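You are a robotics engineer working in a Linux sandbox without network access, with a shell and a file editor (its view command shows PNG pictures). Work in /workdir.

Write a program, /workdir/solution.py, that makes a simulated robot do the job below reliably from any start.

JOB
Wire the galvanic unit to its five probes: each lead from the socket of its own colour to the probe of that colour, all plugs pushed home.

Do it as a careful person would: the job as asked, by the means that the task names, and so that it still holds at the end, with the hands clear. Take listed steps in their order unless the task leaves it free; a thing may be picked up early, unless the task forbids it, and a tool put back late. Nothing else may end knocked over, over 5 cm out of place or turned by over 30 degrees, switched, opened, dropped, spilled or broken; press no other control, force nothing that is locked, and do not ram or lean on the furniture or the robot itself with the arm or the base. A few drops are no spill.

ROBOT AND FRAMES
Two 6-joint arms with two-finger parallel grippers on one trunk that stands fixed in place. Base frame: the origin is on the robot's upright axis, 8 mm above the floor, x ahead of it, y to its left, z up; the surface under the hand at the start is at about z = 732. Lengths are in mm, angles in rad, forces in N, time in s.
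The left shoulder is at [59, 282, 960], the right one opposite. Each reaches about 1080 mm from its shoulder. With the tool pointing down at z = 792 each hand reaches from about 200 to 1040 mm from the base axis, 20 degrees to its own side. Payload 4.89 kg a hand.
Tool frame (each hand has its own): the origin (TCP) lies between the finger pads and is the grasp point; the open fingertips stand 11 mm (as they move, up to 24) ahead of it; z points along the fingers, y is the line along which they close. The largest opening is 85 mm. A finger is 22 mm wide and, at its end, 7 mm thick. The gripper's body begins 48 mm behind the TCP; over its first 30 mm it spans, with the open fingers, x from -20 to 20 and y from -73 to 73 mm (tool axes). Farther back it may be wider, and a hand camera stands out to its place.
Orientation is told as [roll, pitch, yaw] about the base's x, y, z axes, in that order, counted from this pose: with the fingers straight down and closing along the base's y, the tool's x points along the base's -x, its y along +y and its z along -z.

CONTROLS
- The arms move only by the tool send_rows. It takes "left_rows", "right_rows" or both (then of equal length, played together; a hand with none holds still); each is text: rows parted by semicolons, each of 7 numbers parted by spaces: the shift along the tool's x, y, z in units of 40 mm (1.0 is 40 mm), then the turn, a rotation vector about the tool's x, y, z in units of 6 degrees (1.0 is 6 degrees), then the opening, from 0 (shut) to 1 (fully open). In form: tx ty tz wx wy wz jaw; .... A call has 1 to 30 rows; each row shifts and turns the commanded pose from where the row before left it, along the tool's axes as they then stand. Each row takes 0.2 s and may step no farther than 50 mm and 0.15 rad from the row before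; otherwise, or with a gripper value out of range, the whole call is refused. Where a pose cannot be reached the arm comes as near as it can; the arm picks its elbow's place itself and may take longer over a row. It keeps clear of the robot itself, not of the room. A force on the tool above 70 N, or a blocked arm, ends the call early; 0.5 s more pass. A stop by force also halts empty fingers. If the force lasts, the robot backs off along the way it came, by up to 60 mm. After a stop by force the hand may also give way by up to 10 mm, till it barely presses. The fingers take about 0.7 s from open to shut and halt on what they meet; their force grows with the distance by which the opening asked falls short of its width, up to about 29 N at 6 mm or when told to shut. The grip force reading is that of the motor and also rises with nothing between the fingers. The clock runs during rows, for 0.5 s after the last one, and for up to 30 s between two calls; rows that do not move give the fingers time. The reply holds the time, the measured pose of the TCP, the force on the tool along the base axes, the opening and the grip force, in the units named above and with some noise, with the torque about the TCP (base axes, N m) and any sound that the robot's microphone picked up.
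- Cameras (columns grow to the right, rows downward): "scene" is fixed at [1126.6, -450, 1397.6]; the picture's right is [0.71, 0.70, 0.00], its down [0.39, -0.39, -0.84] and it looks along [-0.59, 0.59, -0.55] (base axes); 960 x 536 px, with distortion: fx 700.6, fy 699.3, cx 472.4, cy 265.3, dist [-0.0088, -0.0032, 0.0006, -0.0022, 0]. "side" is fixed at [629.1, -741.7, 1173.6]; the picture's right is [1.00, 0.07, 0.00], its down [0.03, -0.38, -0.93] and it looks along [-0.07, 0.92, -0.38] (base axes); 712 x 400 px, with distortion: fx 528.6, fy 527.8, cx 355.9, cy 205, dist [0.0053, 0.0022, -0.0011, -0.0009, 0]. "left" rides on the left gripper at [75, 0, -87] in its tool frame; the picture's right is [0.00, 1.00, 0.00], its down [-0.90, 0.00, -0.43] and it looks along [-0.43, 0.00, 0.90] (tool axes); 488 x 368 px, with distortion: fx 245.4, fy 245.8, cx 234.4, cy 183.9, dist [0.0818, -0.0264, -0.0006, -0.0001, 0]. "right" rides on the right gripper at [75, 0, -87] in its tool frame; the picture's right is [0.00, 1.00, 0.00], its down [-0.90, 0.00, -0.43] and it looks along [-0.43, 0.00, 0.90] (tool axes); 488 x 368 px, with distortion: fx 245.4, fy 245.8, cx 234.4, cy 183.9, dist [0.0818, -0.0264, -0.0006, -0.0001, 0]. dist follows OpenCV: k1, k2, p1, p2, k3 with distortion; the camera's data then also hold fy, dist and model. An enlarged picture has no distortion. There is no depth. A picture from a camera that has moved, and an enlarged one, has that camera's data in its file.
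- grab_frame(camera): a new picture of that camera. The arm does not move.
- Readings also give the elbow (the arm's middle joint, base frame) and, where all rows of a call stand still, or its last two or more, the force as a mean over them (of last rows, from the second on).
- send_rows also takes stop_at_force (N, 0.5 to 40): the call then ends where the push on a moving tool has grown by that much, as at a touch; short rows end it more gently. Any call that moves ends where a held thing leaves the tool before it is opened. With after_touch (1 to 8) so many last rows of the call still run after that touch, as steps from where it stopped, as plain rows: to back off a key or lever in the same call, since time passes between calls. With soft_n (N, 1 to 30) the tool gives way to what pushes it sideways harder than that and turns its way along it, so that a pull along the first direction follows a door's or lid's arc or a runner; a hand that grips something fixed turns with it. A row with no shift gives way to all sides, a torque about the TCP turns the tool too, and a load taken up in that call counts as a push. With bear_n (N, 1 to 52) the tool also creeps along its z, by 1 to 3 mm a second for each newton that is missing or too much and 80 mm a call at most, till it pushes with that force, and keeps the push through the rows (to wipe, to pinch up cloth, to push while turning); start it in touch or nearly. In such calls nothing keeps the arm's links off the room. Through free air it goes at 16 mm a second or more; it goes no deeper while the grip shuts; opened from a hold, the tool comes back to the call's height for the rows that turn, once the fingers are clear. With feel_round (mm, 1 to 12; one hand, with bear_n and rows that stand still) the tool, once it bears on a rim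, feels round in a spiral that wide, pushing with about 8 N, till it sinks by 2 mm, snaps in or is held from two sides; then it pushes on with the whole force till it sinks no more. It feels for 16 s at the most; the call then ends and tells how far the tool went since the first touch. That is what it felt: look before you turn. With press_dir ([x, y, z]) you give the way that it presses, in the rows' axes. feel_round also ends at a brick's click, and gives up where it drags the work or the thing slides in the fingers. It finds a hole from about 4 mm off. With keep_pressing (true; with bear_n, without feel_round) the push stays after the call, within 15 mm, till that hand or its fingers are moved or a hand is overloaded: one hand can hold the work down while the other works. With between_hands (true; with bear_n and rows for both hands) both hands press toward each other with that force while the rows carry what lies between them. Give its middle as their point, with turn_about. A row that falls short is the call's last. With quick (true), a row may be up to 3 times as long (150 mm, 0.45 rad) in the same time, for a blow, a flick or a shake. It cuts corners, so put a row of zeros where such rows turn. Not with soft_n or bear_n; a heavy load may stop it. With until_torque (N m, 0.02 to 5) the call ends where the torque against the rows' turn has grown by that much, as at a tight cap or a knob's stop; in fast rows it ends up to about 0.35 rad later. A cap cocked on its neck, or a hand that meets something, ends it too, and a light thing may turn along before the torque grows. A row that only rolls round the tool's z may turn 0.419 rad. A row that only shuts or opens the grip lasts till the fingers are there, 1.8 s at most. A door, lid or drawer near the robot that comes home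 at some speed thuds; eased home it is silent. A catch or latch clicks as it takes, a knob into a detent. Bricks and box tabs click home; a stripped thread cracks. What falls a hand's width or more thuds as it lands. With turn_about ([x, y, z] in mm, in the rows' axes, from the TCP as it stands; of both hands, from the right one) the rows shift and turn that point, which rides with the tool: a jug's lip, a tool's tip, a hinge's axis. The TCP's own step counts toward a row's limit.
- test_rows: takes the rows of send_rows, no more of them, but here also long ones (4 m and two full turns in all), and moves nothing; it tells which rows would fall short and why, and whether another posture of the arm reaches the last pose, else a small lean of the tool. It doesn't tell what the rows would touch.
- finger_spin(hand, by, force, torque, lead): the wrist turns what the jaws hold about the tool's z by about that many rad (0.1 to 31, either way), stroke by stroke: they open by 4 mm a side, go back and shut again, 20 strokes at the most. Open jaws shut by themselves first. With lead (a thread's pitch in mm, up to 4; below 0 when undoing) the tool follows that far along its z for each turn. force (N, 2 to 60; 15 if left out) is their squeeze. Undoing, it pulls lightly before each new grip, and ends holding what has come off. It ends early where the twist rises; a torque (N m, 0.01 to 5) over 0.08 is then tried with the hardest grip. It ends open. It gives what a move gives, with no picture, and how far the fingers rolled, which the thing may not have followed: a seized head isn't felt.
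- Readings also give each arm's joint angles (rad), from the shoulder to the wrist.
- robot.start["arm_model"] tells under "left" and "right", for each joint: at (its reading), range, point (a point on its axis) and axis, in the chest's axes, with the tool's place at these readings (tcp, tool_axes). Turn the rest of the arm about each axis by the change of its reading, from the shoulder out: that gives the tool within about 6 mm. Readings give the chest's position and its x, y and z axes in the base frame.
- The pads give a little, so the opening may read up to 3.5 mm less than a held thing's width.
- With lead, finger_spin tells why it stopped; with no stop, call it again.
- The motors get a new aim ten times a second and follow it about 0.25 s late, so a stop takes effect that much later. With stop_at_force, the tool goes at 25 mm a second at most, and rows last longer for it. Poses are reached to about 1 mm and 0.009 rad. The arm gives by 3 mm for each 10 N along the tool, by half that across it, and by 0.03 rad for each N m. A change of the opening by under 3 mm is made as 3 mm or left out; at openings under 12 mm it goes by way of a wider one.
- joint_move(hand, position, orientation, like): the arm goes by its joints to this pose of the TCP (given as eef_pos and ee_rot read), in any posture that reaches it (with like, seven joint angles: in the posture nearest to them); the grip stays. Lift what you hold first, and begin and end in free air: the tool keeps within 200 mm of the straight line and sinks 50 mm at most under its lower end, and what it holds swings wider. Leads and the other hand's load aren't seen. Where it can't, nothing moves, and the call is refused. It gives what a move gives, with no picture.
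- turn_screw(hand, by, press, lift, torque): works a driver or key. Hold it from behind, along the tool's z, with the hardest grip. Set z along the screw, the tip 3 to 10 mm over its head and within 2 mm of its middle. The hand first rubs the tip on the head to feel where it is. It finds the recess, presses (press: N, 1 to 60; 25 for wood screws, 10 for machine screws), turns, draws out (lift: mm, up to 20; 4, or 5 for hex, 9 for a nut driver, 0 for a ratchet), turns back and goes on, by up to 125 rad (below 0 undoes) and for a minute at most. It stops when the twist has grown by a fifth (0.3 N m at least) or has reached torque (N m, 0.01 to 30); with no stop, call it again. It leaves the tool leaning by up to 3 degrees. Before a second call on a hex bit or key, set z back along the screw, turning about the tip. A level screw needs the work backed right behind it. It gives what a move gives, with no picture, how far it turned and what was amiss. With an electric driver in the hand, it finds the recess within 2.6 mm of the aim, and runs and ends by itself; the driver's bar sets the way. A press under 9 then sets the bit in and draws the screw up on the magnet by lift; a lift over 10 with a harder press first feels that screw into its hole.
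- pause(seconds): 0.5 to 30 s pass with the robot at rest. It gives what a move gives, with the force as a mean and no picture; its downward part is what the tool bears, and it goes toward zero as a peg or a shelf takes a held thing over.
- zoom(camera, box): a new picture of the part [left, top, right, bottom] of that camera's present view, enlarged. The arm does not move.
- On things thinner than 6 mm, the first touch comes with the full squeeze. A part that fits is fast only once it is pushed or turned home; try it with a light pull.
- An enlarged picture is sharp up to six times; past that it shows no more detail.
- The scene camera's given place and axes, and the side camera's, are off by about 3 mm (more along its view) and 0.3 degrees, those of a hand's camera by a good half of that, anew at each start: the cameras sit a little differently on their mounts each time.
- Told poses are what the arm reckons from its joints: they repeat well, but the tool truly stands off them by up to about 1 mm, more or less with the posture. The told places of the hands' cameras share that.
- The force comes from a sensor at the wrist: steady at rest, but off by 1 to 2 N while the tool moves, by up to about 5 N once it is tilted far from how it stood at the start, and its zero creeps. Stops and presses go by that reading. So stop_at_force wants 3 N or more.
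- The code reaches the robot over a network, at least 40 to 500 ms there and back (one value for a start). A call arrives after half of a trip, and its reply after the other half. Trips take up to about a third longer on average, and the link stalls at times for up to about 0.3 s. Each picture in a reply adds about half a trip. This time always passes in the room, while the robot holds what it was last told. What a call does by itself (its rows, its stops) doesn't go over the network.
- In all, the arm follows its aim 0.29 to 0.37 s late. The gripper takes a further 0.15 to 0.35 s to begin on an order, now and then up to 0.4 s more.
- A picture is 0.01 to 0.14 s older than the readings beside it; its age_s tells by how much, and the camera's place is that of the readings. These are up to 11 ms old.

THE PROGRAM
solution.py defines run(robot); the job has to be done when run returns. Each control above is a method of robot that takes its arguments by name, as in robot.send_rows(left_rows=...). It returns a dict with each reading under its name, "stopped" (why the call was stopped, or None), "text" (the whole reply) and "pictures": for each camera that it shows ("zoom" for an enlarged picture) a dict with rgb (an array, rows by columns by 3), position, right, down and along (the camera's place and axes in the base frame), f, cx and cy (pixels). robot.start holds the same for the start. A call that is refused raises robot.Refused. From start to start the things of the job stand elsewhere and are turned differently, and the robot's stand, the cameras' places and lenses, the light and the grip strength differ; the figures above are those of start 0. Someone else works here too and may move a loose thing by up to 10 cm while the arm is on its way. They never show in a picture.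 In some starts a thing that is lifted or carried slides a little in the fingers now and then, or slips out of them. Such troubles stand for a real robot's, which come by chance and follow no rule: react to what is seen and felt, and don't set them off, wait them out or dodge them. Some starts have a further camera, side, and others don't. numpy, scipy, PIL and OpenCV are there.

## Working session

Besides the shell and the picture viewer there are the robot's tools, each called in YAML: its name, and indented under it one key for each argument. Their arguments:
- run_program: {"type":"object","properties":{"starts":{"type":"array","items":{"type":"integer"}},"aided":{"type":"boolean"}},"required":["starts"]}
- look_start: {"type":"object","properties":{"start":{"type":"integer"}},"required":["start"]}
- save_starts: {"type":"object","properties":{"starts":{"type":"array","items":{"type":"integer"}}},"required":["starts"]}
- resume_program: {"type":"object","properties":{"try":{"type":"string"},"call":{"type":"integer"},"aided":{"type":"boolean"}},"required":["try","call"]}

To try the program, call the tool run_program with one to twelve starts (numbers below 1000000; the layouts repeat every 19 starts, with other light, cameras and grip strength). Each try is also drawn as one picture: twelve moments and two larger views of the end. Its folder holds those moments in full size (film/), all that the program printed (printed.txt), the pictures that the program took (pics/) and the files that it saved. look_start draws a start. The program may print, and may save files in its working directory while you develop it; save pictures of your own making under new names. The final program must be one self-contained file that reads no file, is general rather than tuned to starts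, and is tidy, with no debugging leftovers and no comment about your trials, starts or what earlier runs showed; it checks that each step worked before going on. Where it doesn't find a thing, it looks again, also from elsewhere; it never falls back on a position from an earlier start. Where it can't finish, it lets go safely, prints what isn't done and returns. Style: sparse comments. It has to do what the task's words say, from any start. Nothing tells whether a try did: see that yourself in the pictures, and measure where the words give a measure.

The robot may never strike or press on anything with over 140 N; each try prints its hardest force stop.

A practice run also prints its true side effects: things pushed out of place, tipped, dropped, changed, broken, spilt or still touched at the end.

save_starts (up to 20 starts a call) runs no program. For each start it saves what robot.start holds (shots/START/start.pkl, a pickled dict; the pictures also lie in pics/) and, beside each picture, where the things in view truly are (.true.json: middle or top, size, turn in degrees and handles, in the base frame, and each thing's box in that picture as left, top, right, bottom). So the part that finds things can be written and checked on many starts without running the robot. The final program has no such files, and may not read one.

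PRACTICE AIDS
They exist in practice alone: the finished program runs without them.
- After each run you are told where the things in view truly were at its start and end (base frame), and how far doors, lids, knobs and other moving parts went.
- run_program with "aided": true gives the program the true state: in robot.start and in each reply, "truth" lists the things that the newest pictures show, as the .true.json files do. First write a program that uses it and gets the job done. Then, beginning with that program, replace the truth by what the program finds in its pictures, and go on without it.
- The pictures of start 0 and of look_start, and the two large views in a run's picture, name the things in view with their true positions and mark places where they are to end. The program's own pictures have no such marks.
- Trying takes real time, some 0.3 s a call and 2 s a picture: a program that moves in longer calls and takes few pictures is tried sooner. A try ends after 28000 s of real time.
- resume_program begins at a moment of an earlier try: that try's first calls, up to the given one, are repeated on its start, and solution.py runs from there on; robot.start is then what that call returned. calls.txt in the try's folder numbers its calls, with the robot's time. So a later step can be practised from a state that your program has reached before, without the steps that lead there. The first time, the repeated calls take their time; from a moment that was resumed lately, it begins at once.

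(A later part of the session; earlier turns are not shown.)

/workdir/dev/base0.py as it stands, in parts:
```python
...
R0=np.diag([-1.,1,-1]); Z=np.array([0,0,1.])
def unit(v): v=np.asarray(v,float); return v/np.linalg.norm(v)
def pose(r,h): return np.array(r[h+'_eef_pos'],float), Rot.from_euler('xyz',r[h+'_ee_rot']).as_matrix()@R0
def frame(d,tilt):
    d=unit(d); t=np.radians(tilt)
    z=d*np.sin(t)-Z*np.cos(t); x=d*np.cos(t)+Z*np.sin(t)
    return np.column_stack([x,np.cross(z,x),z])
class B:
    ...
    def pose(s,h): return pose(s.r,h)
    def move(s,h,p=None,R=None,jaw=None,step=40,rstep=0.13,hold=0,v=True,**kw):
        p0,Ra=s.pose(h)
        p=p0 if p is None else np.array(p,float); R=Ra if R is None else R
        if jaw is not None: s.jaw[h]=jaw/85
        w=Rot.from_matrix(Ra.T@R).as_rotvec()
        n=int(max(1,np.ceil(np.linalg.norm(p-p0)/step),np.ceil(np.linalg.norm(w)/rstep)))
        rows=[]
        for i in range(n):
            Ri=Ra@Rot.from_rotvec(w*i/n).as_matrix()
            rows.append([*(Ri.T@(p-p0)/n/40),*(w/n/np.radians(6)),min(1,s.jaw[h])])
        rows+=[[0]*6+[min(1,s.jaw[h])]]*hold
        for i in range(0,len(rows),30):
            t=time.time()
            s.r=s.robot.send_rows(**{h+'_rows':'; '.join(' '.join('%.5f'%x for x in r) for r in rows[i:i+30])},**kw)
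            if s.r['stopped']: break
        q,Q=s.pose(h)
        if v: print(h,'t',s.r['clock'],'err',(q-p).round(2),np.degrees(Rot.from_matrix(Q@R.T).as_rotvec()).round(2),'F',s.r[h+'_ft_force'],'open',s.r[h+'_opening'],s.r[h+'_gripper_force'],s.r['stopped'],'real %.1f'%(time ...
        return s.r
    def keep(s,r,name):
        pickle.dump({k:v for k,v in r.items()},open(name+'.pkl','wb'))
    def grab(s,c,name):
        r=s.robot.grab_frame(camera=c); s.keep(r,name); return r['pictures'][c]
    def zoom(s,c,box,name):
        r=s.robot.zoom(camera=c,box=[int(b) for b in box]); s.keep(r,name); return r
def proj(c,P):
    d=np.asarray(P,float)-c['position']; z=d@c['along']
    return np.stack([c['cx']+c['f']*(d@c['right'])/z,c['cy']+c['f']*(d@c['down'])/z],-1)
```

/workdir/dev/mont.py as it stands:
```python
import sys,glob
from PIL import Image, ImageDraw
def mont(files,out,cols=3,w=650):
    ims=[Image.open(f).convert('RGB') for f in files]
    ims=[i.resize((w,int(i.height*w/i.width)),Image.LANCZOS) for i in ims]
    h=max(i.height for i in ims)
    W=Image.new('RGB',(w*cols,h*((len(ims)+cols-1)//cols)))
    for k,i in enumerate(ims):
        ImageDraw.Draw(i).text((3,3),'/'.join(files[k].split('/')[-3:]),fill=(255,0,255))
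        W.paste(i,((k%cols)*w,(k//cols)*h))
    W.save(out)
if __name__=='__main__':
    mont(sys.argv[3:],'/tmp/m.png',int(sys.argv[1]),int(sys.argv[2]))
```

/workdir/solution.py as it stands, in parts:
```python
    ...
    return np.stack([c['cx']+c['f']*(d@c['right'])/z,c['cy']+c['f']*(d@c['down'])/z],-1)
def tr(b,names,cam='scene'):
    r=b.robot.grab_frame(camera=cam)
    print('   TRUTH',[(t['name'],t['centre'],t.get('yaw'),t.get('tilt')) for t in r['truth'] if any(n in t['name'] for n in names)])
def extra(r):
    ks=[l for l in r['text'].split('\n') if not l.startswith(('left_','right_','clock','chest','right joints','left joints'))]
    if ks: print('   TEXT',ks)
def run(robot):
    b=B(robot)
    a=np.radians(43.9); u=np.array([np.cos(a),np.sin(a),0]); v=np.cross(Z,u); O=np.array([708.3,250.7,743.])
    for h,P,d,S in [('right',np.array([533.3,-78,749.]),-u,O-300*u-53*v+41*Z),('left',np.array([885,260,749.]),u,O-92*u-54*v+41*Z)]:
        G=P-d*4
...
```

```bash
cd /workdir/runs/003_start0; head -c 6000 printed.txt | head -60;  python3 /workdir/dev/mont.py 3 500 $(ls pics/*.png | grep -v 000_ | grep -v scene)
```

```text
right t 2.5 err [-0.08  0.13 -0.2 ] [-0.08  0.08 -0.07] F [0.7, 0.2, -0.4] open 28.3 0.0 None real 1.8
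right t 3.8 err [ 1.22 -0.37  1.3 ] [ 0.45  0.44 -0.01] F [3.2, -1.8, 3.6] open 28.9 0.8 None real 1.2
right t 5.2 err [ 1.52 -0.57 18.2 ] [0.57 0.39 0.1 ] F [1.8, -1.3, 0.5] open 28.3 0.0 stopped in row 3 (right hand): the force on the tool changed by as much as was asked; the commanded pose now lies on the row's line, as far along as the tool got real 2.4
   TEXT ["stopped in row 3 (right hand): the force on the tool changed by as much as was asked; the commanded pose now lies on the row's line, as far along as the tool got"]
touch 779.2
right t 6.5 err [ 1.02 -0.77  0.3 ] [ 0.17  0.16 -0.13] F [9.3, -5.6, 0.6] open 27.9 0.0 None real 2.6
right t 9.3 err [-1.9  0.6 -0.3] [-0.54 -0.52  0.  ] F [1.7, -1.7, 0.8] open 0.0 23.4 None real 5.2
right t 11.0 err [-0.58  1.03  0.4 ] [-0.37 -0.36 -0.13] F [0.8, 0.3, -0.3] open 0.0 24.0 None real 2.4
   TRUTH [('green plug', [533.0, -78.0, 749.0], 154.0, 90), ('green plug', [885.0, 260.0, 749.0], -53.0, 90)]
right t 15.1 err [-0.19  0.03  0.4 ] [0.21 0.2  0.32] F [0.2, 0.0, 0.0] open 0.0 23.1 None real 3.0
right t 16.3 err [-0.15 -0.25  0.3 ] [-0.12 -0.12 -0.14] F [1.0, 0.0, 0.0] open 0.0 23.8 None real 1.0
tcp [553.7 -21.7 816. ]
   TRUTH [('green plug', [533.0, -78.0, 749.0], 154.0, 90), ('green plug', [885.0, 260.0, 749.0], -53.0, 90), ('galvanic unit', [493.0, 42.0, 795.0], 44.0, 0)]
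right t 18.8 err [ 0.34 -0.49  0.3 ] [ 0.21  0.2  -0.08] F [0.6, 0.1, 0.5] open 0.0 23.5 None real 1.5
     depth [ -0.1 -34.6   0.3] [ 0.5 -0.3  0.5]
right t 20.4 err [-0.07  0.87 -0.9 ] [-0.12 -0.12  0.44] F [0.8, 0.0, -0.3] open 0.0 23.2 None real 1.4
     depth [  0.5 -31.3  -0.9] [ 0.6 -0.6 -0.3]
right t 22.1 err [ 0.01 -0.47  0.  ] [-0.12 -0.12 -0.08] F [0.9, -0.4, 0.2] open 0.0 23.2 None real 1.4
     depth [ -0.3 -30.4   0. ] [ 0.4 -0.9  0.2]
right t 23.7 err [-0.7   0.19  0.1 ] [ 0.21  0.2  -0.08] F [0.2, -0.6, -0.5] open 0.0 23.5 None real 1.8
     depth [ -0.4 -27.4   0.1] [-0.3 -0.6 -0.5]
right t 25.3 err [0.69 0.24 0.1 ] [-0.12 -0.12 -0.08] F [0.0, 0.4, -0.4] open 0.0 23.6 None real 1.2
     depth [  0.7 -26.3   0.1] [ 0.3  0.3 -0.4]
right t 26.9 err [ 0.07 -0.4   0.  ] [-0.12 -0.12 -0.08] F [0.0, 0.2, -0.4] open 0.0 23.3 None real 2.7
     depth [ -0.2 -24.3   0. ] [ 0.1  0.1 -0.4]
right t 28.5 err [-0.54 -0.04  0.1 ] [ 0.21  0.2  -0.08] F [0.4, -0.2, -0.1] open 0.0 23.1 None real 1.3
     depth [ -0.4 -21.7   0.1] [ 0.1 -0.4 -0.1]
right t 30.1 err [0.05 0.62 0.  ] [0.   0.   0.21] F [0.9, 0.5, -0.4] open 0.0 23.2 None real 1.6
     depth [  0.5 -19.6   0. ] [ 1.  -0.3 -0.4]
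right t 31.8 err [ 0.43 -0.72  0.  ] [0.   0.   0.21] F [-0.1, 0.6, 0.2] open 0.0 23.5 None real 1.4
     depth [ -0.2 -18.8   0. ] [0.3 0.5 0.2]
right t 33.4 err [-0.58 -0.06 -0.1 ] [ 0.    0.   -0.31] F [0.2, -0.1, -0.2] open 0.0 23.5 None real 1.4
     depth [ -0.5 -15.6  -0.1] [ 0.1 -0.2 -0.2]
right t 35.0 err [0.41 0.3  0.1 ] [0.   0.   0.21] F [0.5, -0.5, -0.9] open 0.0 23.4 None real 2.1
     depth [  0.5 -14.1   0.1] [ 0.  -0.7 -0.9]
right t 36.6 err [ 1.59 -1.14  0.1 ] [ 0.17  0.16 -0.31] F [4.3, -4.5, -0.9] open 0.0 23.1 None real 3.9
     depth [  0.4 -13.9   0.1] [-0.  -6.2 -0.9]
   TRUTH [('green plug', [533.0, -78.0, 749.0], 155.0, 90), ('green plug', [885.0, 260.0, 749.0], -53.0, 90), ('galvanic unit', [493.0, 42.0, 795.0], 44.0, 0)]
right t 40.5 err [ 0.   0.  -0.1] [0.12 0.12 0.11] F [0.9, -0.1, -0.7] open 26.0 0.0 None real 6.6
right t 42.4 err [-2.4  2.4 -0.2] [-0.29 -0.44 -0.  ] F [0.2, 0.3, -0.3] open 26.0 0.0 None real 2.0
right t 45.3 err [0.  0.1 0.7] [0. 0. 0.] F [0.1, 0.5, -0.3] open 26.0 0.0 None real 2.2
   TRUTH [('green plug', [533.0, -78.0, 750.0], 155.0, 90), ('green plug', [885.0, 260.0, 750.0], -54.0, 90), ('probe holder', [708.0, 251.0, 770.0], 44.0, 0)]
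left t 50.6 err [-0.42 -0.13  0.3 ] [ 0.24  0.08 -0.21] F [-0.3, -0.1, -0.2] open 28.3 0.1 None real 3.8
left t 51.8 err [0.18 0.27 0.4 ] [-0.49 -0.07  0.37] F [-0.5, -0.5, -0.5] open 28.3 0.1 None real 0.9
left t 55.7 err [ 0.38 -0.23  6.5 ] [-0.08 -0.08  0.08] F [-0.7, -0.7, 0.9] open 28.3 0.2 stopped in row 15 (left hand): the force on the tool changed by as much as was asked; the commanded pose now lies on the row's line, as far along as the tool got real 4.0
   TEXT ["stopped in row 15 (left hand): the force on the tool changed by as much as was asked; the commanded pose now lies on the row's line, as far along as the tool got"]
touch 767.5
left t 56.9 err [-0.32  0.57 -0.5 ] [-0.08 -0.08  0.08] F [-0.2, -0.7, 0.5] open 28.3 0.0 None real 1.7
left t 59.7 err [0. 0. 0.] [0. 0. 0.] F [-0.4, -0.8, -0.1] open 12.0 29.0 None real 3.4
left t 61.4 err [ 0.38 -0.23  0.4 ] [ 0.21  0.36 -0.44] F [-0.3, -0.9, -0.6] open 12.0 28.7 None real 3.3
   TRUTH [('green plug', [536.0, -76.0, 750.0], 140.0, 90), ('green plug', [885.0, 259.0, 786.0], -48.0, 90)]
left t 65.5 err [ 0.84 -0.57 -0.8 ] [ 0.04 -0.2   0.21] F [0.6, -0.6, -0.9] open 11.6 29.0 None real 17.2
left t 66.7 err [ 0.18 -0.16  0.  ] [ 0.04 -0.2   0.21] F [0.2, -1.0, -0.4] open 11.6 29.0 None real 4.8
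tcp [704.6 121.9 804. ]
   TRUTH [('green plug', [510.0, -106.0, 750.0], 169.0, 90), ('green plug', [701.0, 125.0, 785.0], 41.0, 90)]
left t 69.3 err [-0.53  0.4  -0.1 ] [-0.28  0.13  0.09] F [0.4, -1.0, -0.3] open 11.6 28.5 None real 4.9
     depth [ -0.1 -33.3  -0.1] [-0.4 -1.  -0.3]
left t 70.9 err [ 0.16 -0.54 -0.4 ] [ 0.04 -0.2  -0.42] F [0.7, -0.2, -1.0] open 11.6 28.8 None real 3.8
     depth [ -0.3 -32.5  -0.4] [ 0.4 -0.6 -1. ]
left t 72.6 err [-0.36 -0.18  0.8 ] [0.41 0.15 0.21] F [0.2, -1.9, -1.0] open 11.6 28.8 None real 4.3
```

View /tmp/m.png

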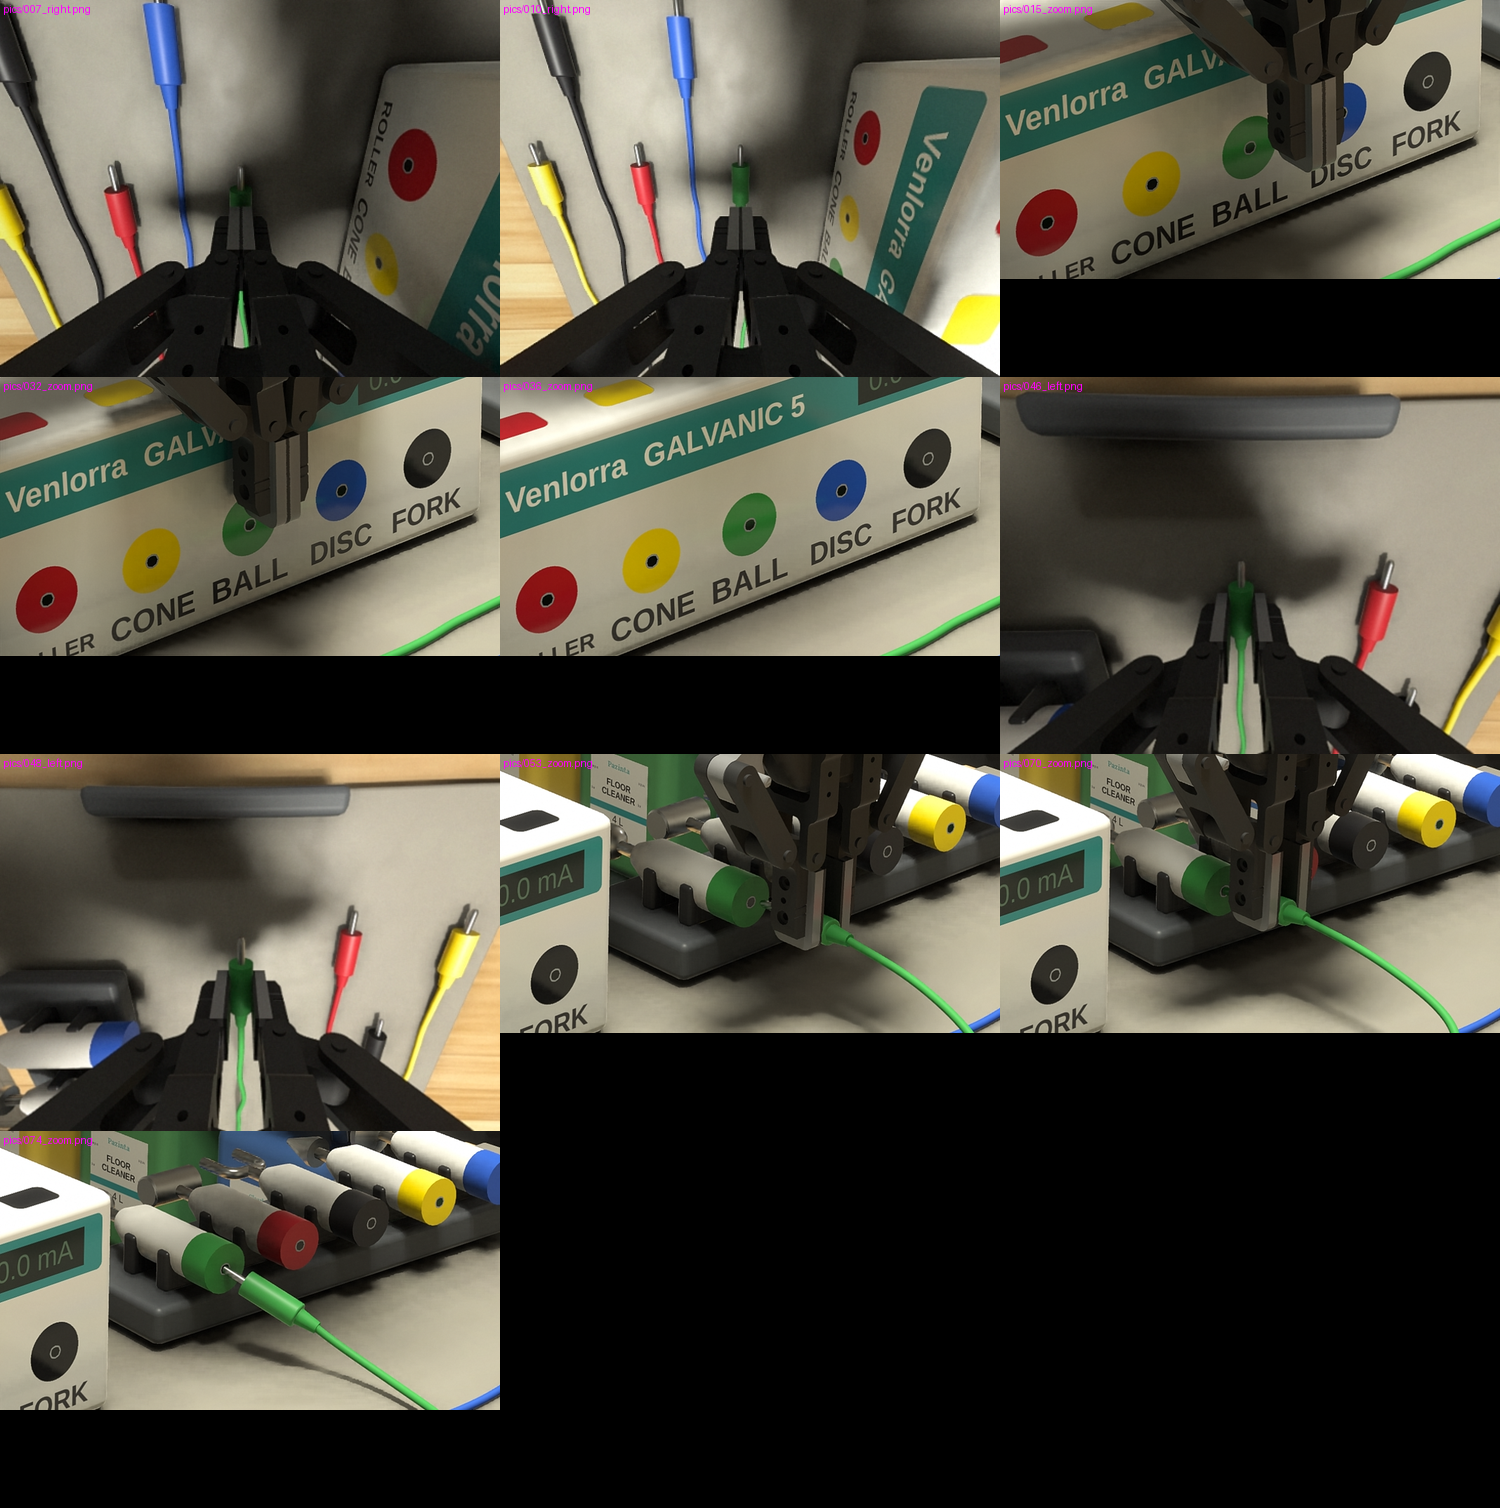

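```bash
cd /workdir; python3 - <<'E'
s=open('dev/base0.py').read()
s=s.replace("s.n=0\n","s.n=0; s.cmd={h:pose(s.r,h) for h in('left','right')}\n")
s=s.replace("        p0,Ra=s.pose(h)\n","        p0,Ra=s.cmd[h]\n")
s=s.replace("        q,Q=s.pose(h)\n","""        q,Q=s.pose(h)
        if s.r['stopped'] and np.linalg.norm(p-p0)>0.1:
            k=np.clip((q-p0)@(p-p0)/((p-p0)@(p-p0)),0,1); s.cmd[h]=(p0+k*(p-p0),Ra@Rot.from_rotvec(w*k).as_matrix())
        elif 'bear_n' in kw or 'soft_n' in kw: s.cmd[h]=(q,Q)
        else: s.cmd[h]=(p,R)
""")
s+='''
def tr(b,names,cam='scene'):
    r=b.robot.grab_frame(camera=cam)
    print('   TRUTH',[(t['name'],t['centre'],t.get('yaw'),t.get('tilt')) for t in r['truth'] if any(n in t['name'] for n in names)])
    return r['truth']
def extra(r):
    ks=[l for l in r['text'].split('\\n') if not l.startswith(('left_','right_','clock','chest','right joints','left joints'))]
    if ks: print('   TEXT',ks)
'''
open('dev/base0.py','w').write(s)
E
cat dev/base0.py - > solution.py <<'E'
def run(robot):
    b=B(robot)
    pl=np.array([t['centre'] for t in robot.start['truth'] if 'plug' in t['name']])
    u=unit((pl[1::2]-pl[::2]).mean(0)*[1,1,0]); v=np.cross(Z,u); O=pl.mean(0)+141.9*u+181.1*v-6.3*Z; M=np.array([u,v,Z]); print(O,u)
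    def st(h,T): print('     AT',(M@(b.pose(h)[0]-T)).round(1),'F',(M@np.array(b.r.get(h+'_mean force',b.r[h+'_ft_force']))).round(1),'T',(M@np.array(b.r[h+'_ft_torque'])).round(2))
    # views
    k=0
    for h,C in (('right',O-300*u),('left',O)):
        for du,yaw in ((-70,-20),(0,0),(70,20)):
            d=Rot.from_rotvec(Z*np.radians(yaw)).apply(-v)
            Rt=frame(d,0)
            if yaw==-20: b.move(h,C-120*v+220*Z,frame(-u,0),v=False)
            b.move(h,C+du*u-110*v+70*Z,Rt,hold=3)
            c=b.grab(h,f'v{k}_full')
            for j in range(5):
                x,y=proj(c,C+(j-2)*46*u-53*v+40*Z)
                if 41<x<447 and 31<y<337: b.zoom(h,[x-41,y-31,x+41,y+31],f'v{k}_{j}')
            k+=1
        b.move(h,C-120*v+220*Z,frame(-u,0),v=False)
        b.move(h,robot.start[h+'_eef_pos'],R0,v=False)
    # insert in the unit
    h='right'; P=pl[4]; d=-u; S=O-300*u-53*v+40*Z
    G=P-d*2
    b.move(h,G+Z*60,frame(d,0),jaw=26)
    b.move(h,G+Z*24,frame(d,0))
    b.move(h,G+Z*12,frame(d,0),step=1,stop_at_force=4)
    z=b.pose(h)[0][2]; print('touch',z-O[2])
    G[2]=z+1
    b.move(h,G,frame(d,0)); b.move(h,jaw=0); G[2]=b.pose(h)[0][2]
    b.move(h,G+Z*35,frame(d,0))
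    T=S+Z*(G[2]-O[2]-6.3)
    b.move(h,T-v*45,frame(v,0),step=20); b.move(h,T-v*33,frame(v,0))
    for k in range(11):
        extra(b.move(h,T-v*(29-2*k),frame(v,0),hold=2,v=False)); st(h,T)
    tr(b,['red plug','holder','unit'])
    x,y=proj(robot.start['pictures']['side'],S)
    extra(b.move(h,jaw=26)); b.move(h,b.pose(h)[0]+Z*150)
    b.zoom('side',[x-60,y-34,x+60,y+34],h+'3')
    # slide forces
    for h,C in (('right',O-277*u),('left',O)):
        T=C-54*v+55*Z
        b.move(h,T-v*30+Z*100,frame(v,0),jaw=0); b.move(h,T-v*20,frame(v,0)); 
        for k in range(7):
            extra(b.move(h,T-v*(15-3*k),frame(v,0),hold=2,v=False)); st(h,T)
        b.move(h,T-v*20,frame(v,0)); b.move(h,T-v*20+Z*150,frame(v,0)); b.move(h,robot.start[h+'_eef_pos'],R0,v=False)
E
```

```text
(no output)
```

run_program:
  starts: [0,6,10]
  aided: true

```text
start 0: the program ran to its end; ended at 131 s after 94 calls; force stops 0; side effects: none; picture: runs/004_start0/film.png
truly, at the start (base frame, mm): yellow lead middle [799.0, -3.0, 746.0]; yellow plug middle [624.0, -173.0, 749.0], turned -47.0 degrees; yellow plug middle [976.0, 166.0, 749.0], turned 134.0 degrees; black lead middle [719.0, -35.0, 746.0]; black plug middle [544.0, -205.0, 749.0], turned 157.0 degrees; black plug middle [896.0, 133.0, 749.0], turned -53.0 degrees; red lead middle [754.0, 44.0, 746.0]; red plug middle [580.0, -126.0, 749.0], turned 135.0 degrees; red plug middle [931.0, 212.0, 749.0], turned -47.0 degrees; blue lead middle [673.0, 13.0, 746.0]; blue plug middle [498.0, -157.0, 749.0], turned -47.0 degrees; blue plug middle [849.0, 182.0, 749.0], turned 134.0 degrees; green lead middle [708.0, 92.0, 746.0]; green plug middle [533.0, -78.0, 749.0], turned 157.0 degrees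; green plug middle [885.0, 260.0, 749.0], turned -53.0 degrees; probe holder middle [708.0, 251.0, 770.0], turned 44.0 degrees
truly, at the end (base frame, mm): yellow lead middle [799.0, -3.0, 746.0]; yellow plug middle [625.0, -173.0, 750.0], turned -51.0 degrees; yellow plug middle [976.0, 165.0, 750.0], turned 140.0 degrees; black lead middle [719.0, -35.0, 746.0]; black plug middle [544.0, -205.0, 750.0], turned 143.0 degrees; black plug middle [896.0, 133.0, 750.0], turned -53.0 degrees; red lead middle [737.0, 49.0, 753.0]; red plug middle [536.0, -2.0, 783.0], turned 48.0 degrees; red plug middle [922.0, 202.0, 750.0], turned -45.0 degrees; blue lead middle [673.0, 13.0, 746.0]; blue plug middle [498.0, -157.0, 750.0], turned 172.0 degrees; blue plug middle [850.0, 181.0, 750.0], turned -162.0 degrees; green lead middle [708.0, 92.0, 746.0]; green plug middle [533.0, -78.0, 750.0], turned 144.0 degrees; green plug middle [885.0, 260.0, 750.0], turned -54.0 degrees; probe holder middle [701.0, 258.0, 770.0], turned 44.0 degrees
]
     AT [  0.  -20.5   0.4] F [  0.4 -10.8  -0.7] T [-0.08  0.09  0.02]
     AT [  0.1 -19.9   0.5] F [  0.2 -14.   -0.5] T [-0.17  0.07  0.04]
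     AT [  0.1 -19.4   0.5] F [ -0.2 -16.8   1.2] T [-0.22  0.1   0.04]
     AT [ -0.1 -15.6   0.3] F [  0.  -15.6   1.2] T [-0.12  0.09  0.04]
     AT [ -0.1 -14.1   0.1] F [  0.3 -15.4  -1.1] T [ 0.2   0.1  -0.04]
   TRUTH [('red plug', [537.0, -4.0, 783.0], 45.0, 90), ('red plug', [923.0, 203.0, 750.0], -45.0, 90), ('galvanic unit', [490.0, 44.0, 795.0], 44.0, 0)]
right t 86.7 err [ 3.3  -3.58 -0.  ] [0.08 0.08 0.2 ] F [0.8, -0.1, -0.1] open 26.4 0.1 None real 4.3
right t 88.5 err [-0.2  0.9  0.1] [0.08 0.08 0.2 ] F [0.0, 0.2, -0.3] open 26.4 0.0 None real 1.6
right t 91.2 err [ 0.37  0.32 -0.1 ] [0.08 0.08 0.2 ] F [-0.7, 0.0, 0.2] open 0.0 23.4 None real 1.2
right t 92.8 err [0.11 0.52 0.5 ] [0.   0.16 0.2 ] F [0.8, 0.7, -0.1] open 0.0 24.0 None real 1.3
     AT [  0.2 -14.5   0.2] F [-0.3  0.   0.2] T [-0.02 -0.12  0.01]
     AT [  0.4 -13.   -0.3] F [-0.2 -3.8 -0.6] T [ 0.18 -0.03 -0.03]
     AT [  0.4 -12.7  -0.4] F [  0.2 -10.2  -0.2] T [0.47 0.01 0.02]
     AT [  0.5 -10.2   1.7] F [ -0.5 -13.8   3.2] T [0.71 0.06 0.01]
     AT [ 0.6 -8.5  3. ] F [ -1.5 -16.2   6.2] T [ 0.99 -0.01  0.06]
     AT [ 0.8 -6.7  4.3] F [ -2.1 -18.    8.8] T [1.07 0.03 0.04]
     AT [ 1.8 -3.8  4.7] F [  1.3 -17.9   9.5] T [1.04 0.23 0.24]
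right t 105.3 err [-0.09  0.12  0.1 ] [0.21 0.2  0.2 ] F [-0.3, 0.3, -0.3] open 0.0 23.5 None real 2.5
right t 107.1 err [ 0.11  0.32 -0.3 ] [0.08 0.08 0.2 ] F [0.0, 0.9, -0.2] open 0.0 23.3 None real 1.2
left t 112.4 err [-0.81 -0.66  0.  ] [-0.16  0.17 -0.08] F [-0.4, 0.0, 0.1] open 0.0 23.5 None real 1.8
left t 114.0 err [-0.87 -0.27  0.3 ] [-0.12  0.29 -0.03] F [-0.6, -0.6, -0.6] open 0.0 23.3 None real 1.3
     AT [ -1.1 -14.4   0.7] F [-0.9 -0.3  0.1] T [ 0.07 -0.12  0.  ]
     AT [ -1.3 -11.7  -0.3] F [-0.5 -0.3 -0.1] T [-0.02 -0.09  0.  ]
     AT [ -1.6 -10.   -0.1] F [-0.3 -4.7 -0. ] T [ 0.05 -0.15  0.  ]
     AT [-1.8 -9.6  0. ] F [  0.3 -12.9  -0.2] T [ 0.02 -0.16 -0.01]
     AT [-2.3 -6.7  0. ] F [ -0.7 -12.7  -0.4] T [-0.07 -0.04 -0.01]
     AT [-2.2 -3.8  0.3] F [ -0.3 -12.7  -0.4] T [-0.05 -0.02 -0.02]
     AT [-1.7 -1.1  0.6] F [ -0.2 -14.2  -0.5] T [ 0.03 -0.01  0.  ]
left t 126.6 err [-1.17 -1.07  0.  ] [-0.12  0.29  0.03] F [-0.4, -0.4, -0.2] open 0.0 23.9 None real 1.8
left t 128.6 err [-1.27 -0.37  0.1 ] [-0.12  0.12  0.03] F [0.0, 0.0, -1.1] open 0.0 23.4 None real 1.2

start 6: the program ran to its end; ended at 116 s after 95 calls; force stops 0; side effects: none; picture: runs/004_start6/film.png
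truly, at the start (base frame, mm): yellow lead middle [774.0, -49.0, 759.0]; yellow plug middle [595.0, -215.0, 762.0], turned -48.0 degrees; yellow plug middle [954.0, 115.0, 762.0], turned 133.0 degrees; black lead middle [693.0, -80.0, 759.0]; black plug middle [515.0, -246.0, 762.0], turned 156.0 degrees; black plug middle [873.0, 85.0, 762.0], turned -54.0 degrees; red lead middle [729.0, -1.0, 759.0]; red plug middle [552.0, -168.0, 762.0], turned 133.0 degrees; red plug middle [910.0, 163.0, 762.0], turned -48.0 degrees; blue lead middle [648.0, -31.0, 759.0]; blue plug middle [469.0, -197.0, 762.0], turned -48.0 degrees; blue plug middle [828.0, 134.0, 762.0], turned 133.0 degrees; green lead middle [684.0, 47.0, 759.0]; green plug middle [506.0, -119.0, 762.0], turned 156.0 degrees; green plug middle [865.0, 212.0, 762.0], turned -54.0 degrees; galvanic unit middle [468.0, 2.0, 808.0], turned 43.0 degrees
truly, at the end (base frame, mm): yellow lead middle [774.0, -49.0, 759.0]; yellow plug middle [595.0, -215.0, 762.0], turned -48.0 degrees; yellow plug middle [954.0, 115.0, 762.0], turned 133.0 degrees; black lead middle [693.0, -80.0, 759.0]; black plug middle [514.0, -246.0, 762.0], turned 140.0 degrees; black plug middle [873.0, 85.0, 762.0], turned -53.0 degrees; red lead middle [714.0, 4.0, 766.0]; red plug middle [512.0, -43.0, 796.0], turned 45.0 degrees; red plug middle [902.0, 154.0, 762.0], turned -46.0 degrees; blue lead middle [648.0, -31.0, 759.0]; blue plug middle [470.0, -197.0, 762.0], turned -173.0 degrees; blue plug middle [828.0, 133.0, 762.0], turned 168.0 degrees; green lead middle [684.0, 47.0, 759.0]; green plug middle [506.0, -119.0, 762.0], turned 154.0 degrees; green plug middle [865.0, 212.0, 762.0], turned -53.0 degrees; galvanic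 unit middle [464.0, 7.0, 808.0], turned 45.0 degrees
 ]
     AT [ -0.3 -21.1   0.6] F [ -4.4 -12.3   1.4] T [-0.24  0.07  0.11]
     AT [ -0.5 -20.6   0.7] F [ -3.5 -15.2   0.6] T [-0.27 -0.13  0.08]
     AT [ -0.  -18.6   0.5] F [ -3.  -16.9   0.2] T [-0.24 -0.07  0.07]
     AT [  0.9 -13.3   0.5] F [ 1.9 -8.9 -1. ] T [-0.13 -0.08 -0.03]
     AT [  0.9 -13.3   0.6] F [  1.7 -12.1  -0.5] T [-0.14 -0.1  -0.02]
   TRUTH [('red plug', [512.0, -43.0, 797.0], 40.0, 90), ('red plug', [903.0, 155.0, 762.0], -46.0, 90), ('galvanic unit', [464.0, 7.0, 808.0], 45.0, 0)]
right t 75.6 err [ 3.56 -2.54  0.7 ] [-0.39 -0.51 -0.3 ] F [0.1, -1.0, 0.7] open 26.5 0.1 None real 2.9
right t 77.2 err [ 0.  -0.1  0.4] [ 0.03 -0.37  0.21] F [-0.6, -0.2, 0.1] open 26.5 0.0 None real 0.9
right t 79.3 err [ 0.24 -0.17  0.4 ] [-0.05 -0.28  0.21] F [-0.5, -0.6, 1.0] open 0.0 25.4 None real 1.1
right t 80.7 err [0.32 0.18 0.  ] [-0.09 -0.24  0.21] F [-0.6, 0.3, 1.1] open 0.0 25.3 None real 1.1
     AT [  0.6 -15.    0.5] F [-0.3 -0.2  1. ] T [ 0.03 -0.13  0.01]
     AT [  0.2 -11.8   0.4] F [-0.5  0.   0.4] T [-0.04 -0.04  0.  ]
     AT [ 0.1 -9.6  0.4] F [-0.5 -0.7  0.3] T [ 0.04 -0.03  0.  ]
     AT [ 0.2 -9.2  0.3] F [-2.5 -8.2  0.6] T [ 0.36 -0.08  0.16]
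     AT [ 0.1 -7.4  1.7] F [ -2.6 -13.    2.4] T [ 0.67 -0.16  0.24]
     AT [ 0.1 -4.9  3.4] F [ -2.6 -15.5   6.2] T [ 0.86 -0.06  0.29]
     AT [ 0.  -3.5  4.5] F [ -3.8 -18.1   9.1] T [ 1.01 -0.11  0.33]
right t 91.5 err [0.22 0.28 0.1 ] [ 0.24 -0.01  0.21] F [-0.7, -0.3, 1.1] open 0.0 25.2 None real 2.2
right t 93.2 err [ 0.12 -0.12  0.8 ] [ 0.19 -0.21  0.1 ] F [0.0, -0.4, -0.1] open 0.0 24.5 None real 1.0
left t 98.4 err [-0.76  0.12  1.  ] [ 0.28 -0.13  0.1 ] F [0.2, 0.0, -0.2] open 0.0 17.4 None real 1.9
left t 100.0 err [-0.68  1.36  1.  ] [ 0.36 -0.05  0.1 ] F [0.4, 0.3, 0.2] open 0.0 17.6 None real 1.3
     AT [  0.1 -14.3   0.1] F [ 0.1 -0.2 -0.2] T [ 0.02 -0.01 -0.02]
     AT [  0.7 -11.9   0.1] F [ 0.1 -0.1 -0.3] T [-0.01  0.02 -0.04]
     AT [-0.2 -9.9  0.1] F [-0.2 -4.7 -0.2] T [ 0.05  0.05 -0.02]
     AT [-0.2 -9.8  0.2] F [  0.9 -12.7  -0.1] T [ 0.02 -0.03 -0.02]
     AT [ 0.4 -6.9  0.6] F [  0.5 -13.   -0.4] T [-0.02 -0.01 -0.03]
     AT [-0.5 -3.   1.2] F [ -0.2 -11.9  -0.5] T [-0.02 -0.02 -0.02]
     AT [-0.4 -0.9  1.3] F [  0.  -12.1  -0.6] T [-0.14  0.03 -0.03]
left t 111.6 err [-0.28  0.56  0.2 ] [ 0.36 -0.05  0.1 ] F [-0.3, 0.1, -0.4] open 0.0 17.8 None real 1.3
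left t 113.2 err [-0.08  0.36  0.6 ] [0.  0.  0.1] F [-0.1, 0.2, -0.6] open 0.0 17.3 None real 1.1

start 10: the program ran to its end; ended at 103 s after 95 calls; force stops 0; side effects: none; picture: runs/004_start10/film.png
truly, at the start (base frame, mm): yellow lead middle [790.0, 75.0, 756.0]; yellow plug middle [623.0, -102.0, 760.0], turned -44.0 degrees; yellow plug middle [959.0, 251.0, 760.0], turned 137.0 degrees; black lead middle [711.0, 40.0, 756.0]; black plug middle [544.0, -138.0, 760.0], turned 159.0 degrees; black plug middle [881.0, 216.0, 760.0], turned -50.0 degrees; red lead middle [743.0, 121.0, 756.0]; red plug middle [576.0, -58.0, 760.0], turned 137.0 degrees; red plug middle [913.0, 296.0, 760.0], turned -44.0 degrees; blue lead middle [664.0, 86.0, 756.0]; blue plug middle [496.0, -91.0, 760.0], turned -44.0 degrees; blue plug middle [832.0, 262.0, 760.0], turned 137.0 degrees; green lead middle [695.0, 166.0, 756.0]; green plug middle [528.0, -11.0, 760.0], turned 159.0 degrees; green plug middle [865.0, 342.0, 760.0], turned -50.0 degrees; probe holder middle [688.0, 325.0, 781.0], turned 46.0 degrees
truly, at the end (base frame, mm): yellow lead middle [790.0, 75.0, 756.0]; yellow plug middle [623.0, -102.0, 760.0], turned -44.0 degrees; yellow plug middle [959.0, 251.0, 760.0], turned 137.0 degrees; black lead middle [711.0, 40.0, 756.0]; black plug middle [544.0, -138.0, 760.0], turned 145.0 degrees; black plug middle [881.0, 216.0, 760.0], turned -50.0 degrees; red lead middle [727.0, 124.0, 763.0]; red plug middle [528.0, 67.0, 794.0], turned 51.0 degrees; red plug middle [905.0, 286.0, 760.0], turned -42.0 degrees; blue lead middle [664.0, 86.0, 756.0]; blue plug middle [496.0, -92.0, 760.0], turned -105.0 degrees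; blue plug middle [833.0, 261.0, 760.0], turned 159.0 degrees; green lead middle [695.0, 166.0, 756.0]; green plug middle [528.0, -11.0, 760.0], turned 145.0 degrees; green plug middle [864.0, 342.0, 760.0], turned -49.0 degrees; probe holder middle [681.0, 331.0, 781.0], turned 46.0 degrees
 0.01 0.03]
     AT [  0.5 -19.2   0.6] F [-1.  -7.   0.7] T [-0.01  0.02  0.05]
     AT [  0.4 -18.    0.5] F [ -0.7 -10.1   1.1] T [-0.08  0.02  0.05]
     AT [  0.2 -17.3   0.5] F [ -0.1 -13.    1.7] T [ 0.14  0.07 -0.01]
     AT [  0.3 -16.7   0.7] F [ -0.1 -16.5   0.3] T [ 0.28 -0.02 -0.04]
     AT [  0.6 -12.9   0.4] F [ -0.6 -15.3   1.4] T [ 0.61 -0.03  0.06]
   TRUTH [('red plug', [528.0, 63.0, 794.0], 51.0, 91), ('red plug', [906.0, 287.0, 760.0], -42.0, 90), ('galvanic unit', [480.0, 109.0, 806.0], 46.0, 0)]
right t 66.1 err [ 3.48 -2.36  0.3 ] [0.47 0.5  0.  ] F [0.6, -0.6, -0.1] open 26.5 0.0 None real 4.2
right t 67.6 err [-0.1 -0.1  0.2] [0.08 0.24 0.  ] F [-0.2, -0.8, -0.1] open 26.5 0.0 None real 1.2
right t 69.6 err [0.19 0.96 0.  ] [0.08 0.24 0.  ] F [0.2, -0.3, -0.2] open 0.0 24.7 None real 1.0
right t 70.9 err [-0.47  1.06  0.2 ] [0.08 0.24 0.  ] F [-0.2, -0.3, 0.5] open 0.0 24.7 None real 1.0
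     AT [  0.8 -14.4   0.1] F [-0.2 -0.3  0.1] T [ 0.03 -0.03  0.  ]
     AT [  0.2 -12.8   0.1] F [-1.1 -3.  -0.2] T [ 0.21 -0.12  0.01]
     AT [  0.2 -12.6   0. ] F [ -2.2 -10.7  -0.3] T [ 0.6  -0.08  0.07]
     AT [  0.2 -10.6   1.5] F [ -1.  -13.4   1.9] T [ 0.79 -0.06  0.06]
     AT [ 0.3 -8.2  3.3] F [ -2.6 -16.1   4.8] T [ 0.98 -0.17  0.11]
     AT [ 0.6 -6.3  4.3] F [ -4.  -17.9   7.7] T [ 1.06 -0.16  0.13]
     AT [ 2.3 -2.9  4.3] F [  1.3 -16.4   7.6] T [0.91 0.05 0.17]
right t 81.4 err [0.33 0.66 0.4 ] [0.04 0.2  0.  ] F [-0.3, -0.3, 0.5] open 0.0 25.2 None real 1.9
right t 83.1 err [-0.17  0.66  0.7 ] [0. 0. 0.] F [0.6, -0.8, 0.2] open 0.0 24.5 None real 1.0
left t 87.7 err [-0.46  0.28 -0.4 ] [ 0.   -0.16 -0.11] F [-0.5, 0.2, -0.5] open 0.0 22.2 None real 1.5
left t 89.1 err [-0.01  0.58 -1.1 ] [ 0.   -0.16 -0.11] F [-0.4, 0.2, 0.8] open 0.0 22.3 None real 1.1
     AT [  0.4 -13.9   0. ] F [ 0.   0.1 -0.6] T [0.   0.07 0.  ]
     AT [  0.7 -11.2   0.1] F [-0.3  0.4 -0.5] T [-0.08 -0.08  0.  ]
     AT [ 0.7 -9.7 -0.2] F [ 1.3 -4.5 -0.8] T [-0.08 -0.08 -0.03]
     AT [ 0.5 -9.3 -0.1] F [  1.9 -12.   -0.7] T [-0.11 -0.02 -0.03]
     AT [ 0.3 -6.6  0.5] F [ -0.1 -13.   -0.4] T [-0.07 -0.06 -0.01]
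     AT [ 0.5 -3.5  0.3] F [  0.6 -12.5   0.1] T [-0.12 -0.03  0.  ]
     AT [ 0.3 -0.6  0.3] F [ -0.4 -13.3   0.1] T [-0.08 -0.12 -0.01]
left t 99.6 err [-0.61  0.98 -0.3 ] [ 0.08 -0.08  0.  ] F [0.1, -0.1, -0.1] open 0.0 21.7 None real 1.6
left t 101.2 err [-0.51  0.68  0.1 ] [ 0.05 -0.2  -0.11] F [-0.8, 0.3, -0.3] open 0.0 22.1 None real 1.1
```

```bash
cd /workdir/runs; for d in $(ls -d 00[4-6]*); do echo $d; grep -E "AT|TEXT|TRUTH|touch" $d/printed.txt | cut -c1-220; done
```

```text
004_start0
touch 24.299999999999955
     AT [ -0.2 -28.8  -0.1] F [ 0.4 -0.2 -0.3] T [ 0.06 -0.01  0.03]
     AT [ -0.1 -26.9  -0.2] F [ 0.9 -0.3 -0.8] T [-0.    0.14  0.02]
     AT [ -0.2 -25.8   0.2] F [ 0.2 -3.1 -0.3] T [-0.04 -0.01  0.01]
     AT [  0.2 -24.8   0.3] F [ 0.2 -5.7 -0.4] T [-0.04  0.04  0.02]
     AT [ -0.  -22.7   0.4] F [ 0.2 -5.9 -0.6] T [-0.11 -0.02  0.02]
     AT [  0.  -21.2   0.3] F [ 0.5 -6.9 -0.6] T [-0.01  0.04  0.03]
     AT [  0.  -20.5   0.4] F [  0.4 -10.8  -0.7] T [-0.08  0.09  0.02]
     AT [  0.1 -19.9   0.5] F [  0.2 -14.   -0.5] T [-0.17  0.07  0.04]
     AT [  0.1 -19.4   0.5] F [ -0.2 -16.8   1.2] T [-0.22  0.1   0.04]
     AT [ -0.1 -15.6   0.3] F [  0.  -15.6   1.2] T [-0.12  0.09  0.04]
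     AT [ -0.1 -14.1   0.1] F [  0.3 -15.4  -1.1] T [ 0.2   0.1  -0.04]
   TRUTH [('red plug', [537.0, -4.0, 783.0], 45.0, 90), ('red plug', [923.0, 203.0, 750.0], -45.0, 90), ('galvanic unit', [490.0, 44.0, 795.0], 44.0, 0)]
     AT [  0.2 -14.5   0.2] F [-0.3  0.   0.2] T [-0.02 -0.12  0.01]
     AT [  0.4 -13.   -0.3] F [-0.2 -3.8 -0.6] T [ 0.18 -0.03 -0.03]
     AT [  0.4 -12.7  -0.4] F [  0.2 -10.2  -0.2] T [0.47 0.01 0.02]
     AT [  0.5 -10.2   1.7] F [ -0.5 -13.8   3.2] T [0.71 0.06 0.01]
     AT [ 0.6 -8.5  3. ] F [ -1.5 -16.2   6.2] T [ 0.99 -0.01  0.06]
     AT [ 0.8 -6.7  4.3] F [ -2.1 -18.    8.8] T [1.07 0.03 0.04]
     AT [ 1.8 -3.8  4.7] F [  1.3 -17.9   9.5] T [1.04 0.23 0.24]
     AT [ -1.1 -14.4   0.7] F [-0.9 -0.3  0.1] T [ 0.07 -0.12  0.  ]
     AT [ -1.3 -11.7  -0.3] F [-0.5 -0.3 -0.1] T [-0.02 -0.09  0.  ]
     AT [ -1.6 -10.   -0.1] F [-0.3 -4.7 -0. ] T [ 0.05 -0.15  0.  ]
     AT [-1.8 -9.6  0. ] F [  0.3 -12.9  -0.2] T [ 0.02 -0.16 -0.01]
     AT [-2.3 -6.7  0. ] F [ -0.7 -12.7  -0.4] T [-0.07 -0.04 -0.01]
     AT [-2.2 -3.8  0.3] F [ -0.3 -12.7  -0.4] T [-0.05 -0.02 -0.02]
     AT [-1.7 -1.1  0.6] F [ -0.2 -14.2  -0.5] T [ 0.03 -0.01  0.  ]
004_start10
touch 24.199999999999932
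     AT [  0.7 -28.8  -0.2] F [-0.1 -0.6  0.1] T [ 0.1  -0.04  0.01]
     AT [  0.  -26.6   0. ] F [-0.2 -0.4 -0.1] T [ 0.09 -0.07  0.01]
     AT [  0.3 -25.1   0.4] F [-0.1 -1.6  0.6] T [ 0.04 -0.02  0.01]
     AT [  0.6 -24.    0.4] F [-0.3 -3.2 -0.1] T [ 0.02 -0.04  0.01]
     AT [  0.2 -21.8   0.5] F [ 0.8 -3.3  0.2] T [ 0.06 -0.07 -0.02]
     AT [  0.5 -19.9   0.6] F [-0.7 -4.4  0.6] T [0.01 0.01 0.03]
     AT [  0.5 -19.2   0.6] F [-1.  -7.   0.7] T [-0.01  0.02  0.05]
     AT [  0.4 -18.    0.5] F [ -0.7 -10.1   1.1] T [-0.08  0.02  0.05]
     AT [  0.2 -17.3   0.5] F [ -0.1 -13.    1.7] T [ 0.14  0.07 -0.01]
     AT [  0.3 -16.7   0.7] F [ -0.1 -16.5   0.3] T [ 0.28 -0.02 -0.04]
     AT [  0.6 -12.9   0.4] F [ -0.6 -15.3   1.4] T [ 0.61 -0.03  0.06]
   TRUTH [('red plug', [528.0, 63.0, 794.0], 51.0, 91), ('red plug', [906.0, 287.0, 760.0], -42.0, 90), ('galvanic unit', [480.0, 109.0, 806.0], 46.0, 0)]
     AT [  0.8 -14.4   0.1] F [-0.2 -0.3  0.1] T [ 0.03 -0.03  0.  ]
     AT [  0.2 -12.8   0.1] F [-1.1 -3.  -0.2] T [ 0.21 -0.12  0.01]
     AT [  0.2 -12.6   0. ] F [ -2.2 -10.7  -0.3] T [ 0.6  -0.08  0.07]
     AT [  0.2 -10.6   1.5] F [ -1.  -13.4   1.9] T [ 0.79 -0.06  0.06]
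     AT [ 0.3 -8.2  3.3] F [ -2.6 -16.1   4.8] T [ 0.98 -0.17  0.11]
     AT [ 0.6 -6.3  4.3] F [ -4.  -17.9   7.7] T [ 1.06 -0.16  0.13]
     AT [ 2.3 -2.9  4.3] F [  1.3 -16.4   7.6] T [0.91 0.05 0.17]
     AT [  0.4 -13.9   0. ] F [ 0.   0.1 -0.6] T [0.   0.07 0.  ]
     AT [  0.7 -11.2   0.1] F [-0.3  0.4 -0.5] T [-0.08 -0.08  0.  ]
     AT [ 0.7 -9.7 -0.2] F [ 1.3 -4.5 -0.8] T [-0.08 -0.08 -0.03]
     AT [ 0.5 -9.3 -0.1] F [  1.9 -12.   -0.7] T [-0.11 -0.02 -0.03]
     AT [ 0.3 -6.6  0.5] F [ -0.1 -13.   -0.4] T [-0.07 -0.06 -0.01]
     AT [ 0.5 -3.5  0.3] F [  0.6 -12.5   0.1] T [-0.12 -0.03  0.  ]
     AT [ 0.3 -0.6  0.3] F [ -0.4 -13.3   0.1] T [-0.08 -0.12 -0.01]
004_start6
touch 23.799999999999955
     AT [  0. -29.  -0.] F [-0.2 -0.4  0.3] T [ 0.05 -0.05  0.  ]
     AT [ -0.3 -27.8  -0.1] F [-2.2 -2.8  1.3] T [-0.04  0.03  0.07]
     AT [ -0.2 -26.3   0.2] F [-3.1 -5.   1.4] T [-0.13  0.05  0.08]
     AT [ -0.2 -25.4   0.4] F [-2.9 -8.   0.5] T [-0.06  0.04  0.07]
     AT [ -0.2 -22.5   0.1] F [-3.8 -6.   0.7] T [-0.07 -0.09  0.1 ]
     AT [ -0.3 -21.8   0.2] F [-4.  -9.2  1. ] T [-0.18 -0.06  0.1 ]
     AT [ -0.3 -21.1   0.6] F [ -4.4 -12.3   1.4] T [-0.24  0.07  0.11]
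     AT [ -0.5 -20.6   0.7] F [ -3.5 -15.2   0.6] T [-0.27 -0.13  0.08]
     AT [ -0.  -18.6   0.5] F [ -3.  -16.9   0.2] T [-0.24 -0.07  0.07]
     AT [  0.9 -13.3   0.5] F [ 1.9 -8.9 -1. ] T [-0.13 -0.08 -0.03]
     AT [  0.9 -13.3   0.6] F [  1.7 -12.1  -0.5] T [-0.14 -0.1  -0.02]
   TRUTH [('red plug', [512.0, -43.0, 797.0], 40.0, 90), ('red plug', [903.0, 155.0, 762.0], -46.0, 90), ('galvanic unit', [464.0, 7.0, 808.0], 45.0, 0)]
     AT [  0.6 -15.    0.5] F [-0.3 -0.2  1. ] T [ 0.03 -0.13  0.01]
     AT [  0.2 -11.8   0.4] F [-0.5  0.   0.4] T [-0.04 -0.04  0.  ]
     AT [ 0.1 -9.6  0.4] F [-0.5 -0.7  0.3] T [ 0.04 -0.03  0.  ]
     AT [ 0.2 -9.2  0.3] F [-2.5 -8.2  0.6] T [ 0.36 -0.08  0.16]
     AT [ 0.1 -7.4  1.7] F [ -2.6 -13.    2.4] T [ 0.67 -0.16  0.24]
     AT [ 0.1 -4.9  3.4] F [ -2.6 -15.5   6.2] T [ 0.86 -0.06  0.29]
     AT [ 0.  -3.5  4.5] F [ -3.8 -18.1   9.1] T [ 1.01 -0.11  0.33]
     AT [  0.1 -14.3   0.1] F [ 0.1 -0.2 -0.2] T [ 0.02 -0.01 -0.02]
     AT [  0.7 -11.9   0.1] F [ 0.1 -0.1 -0.3] T [-0.01  0.02 -0.04]
     AT [-0.2 -9.9  0.1] F [-0.2 -4.7 -0.2] T [ 0.05  0.05 -0.02]
     AT [-0.2 -9.8  0.2] F [  0.9 -12.7  -0.1] T [ 0.02 -0.03 -0.02]
     AT [ 0.4 -6.9  0.6] F [  0.5 -13.   -0.4] T [-0.02 -0.01 -0.03]
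     AT [-0.5 -3.   1.2] F [ -0.2 -11.9  -0.5] T [-0.02 -0.02 -0.02]
     AT [-0.4 -0.9  1.3] F [  0.  -12.1  -0.6] T [-0.14  0.03 -0.03]
```

```bash
cd /workdir/runs; python3 /workdir/dev/mont.py 3 640 $(for d in 004_start0 004_start6 004_start10; do ls $d/pics/*zoom.png | tail -1; done) $(ls 004_start0/pics/*right.png 004_start0/pics/*left.png | grep -v 000_); grep "^right t\|^left t" 004_start0/printed.txt | head -8
```

```text
right t 5.8 err [-0.05  0.15 -0.5 ] [-0.05  0.1  -0.23] F [0.8, -0.1, 0.4] open 85.1 0.0 None real 2.8
right t 10.3 err [-0.08  0.01 -0.7 ] [ 0.08 -0.08 -0.12] F [0.0, -0.2, 0.2] open 85.1 0.1 None real 1.7
right t 15.6 err [-0.42 -0.03 -0.5 ] [-0.1   0.05 -0.01] F [0.4, 0.1, 0.4] open 85.1 0.1 None real 1.7
left t 30.9 err [-0.4   0.21  0.2 ] [-0.09  0.21  0.11] F [-0.5, -0.2, 0.6] open 85.1 0.0 None real 1.8
left t 36.0 err [-0.33  0.37 -0.2 ] [-0.12  0.12 -0.18] F [-0.8, -0.5, -0.2] open 85.1 0.0 None real 1.2
left t 41.0 err [-0.07  0.33  0.1 ] [-0.1   0.18  0.11] F [-0.3, 0.1, 0.0] open 85.1 0.0 None real 1.3
right t 53.2 err [-0.14  0.31 -0.4 ] [ 0.    0.16 -0.02] F [0.6, 0.4, -1.1] open 26.4 0.0 None real 1.5
right t 54.4 err [0.06 0.31 0.1 ] [ 0.04  0.2  -0.07] F [0.3, 0.5, -0.1] open 26.4 0.2 None real 1.0
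```

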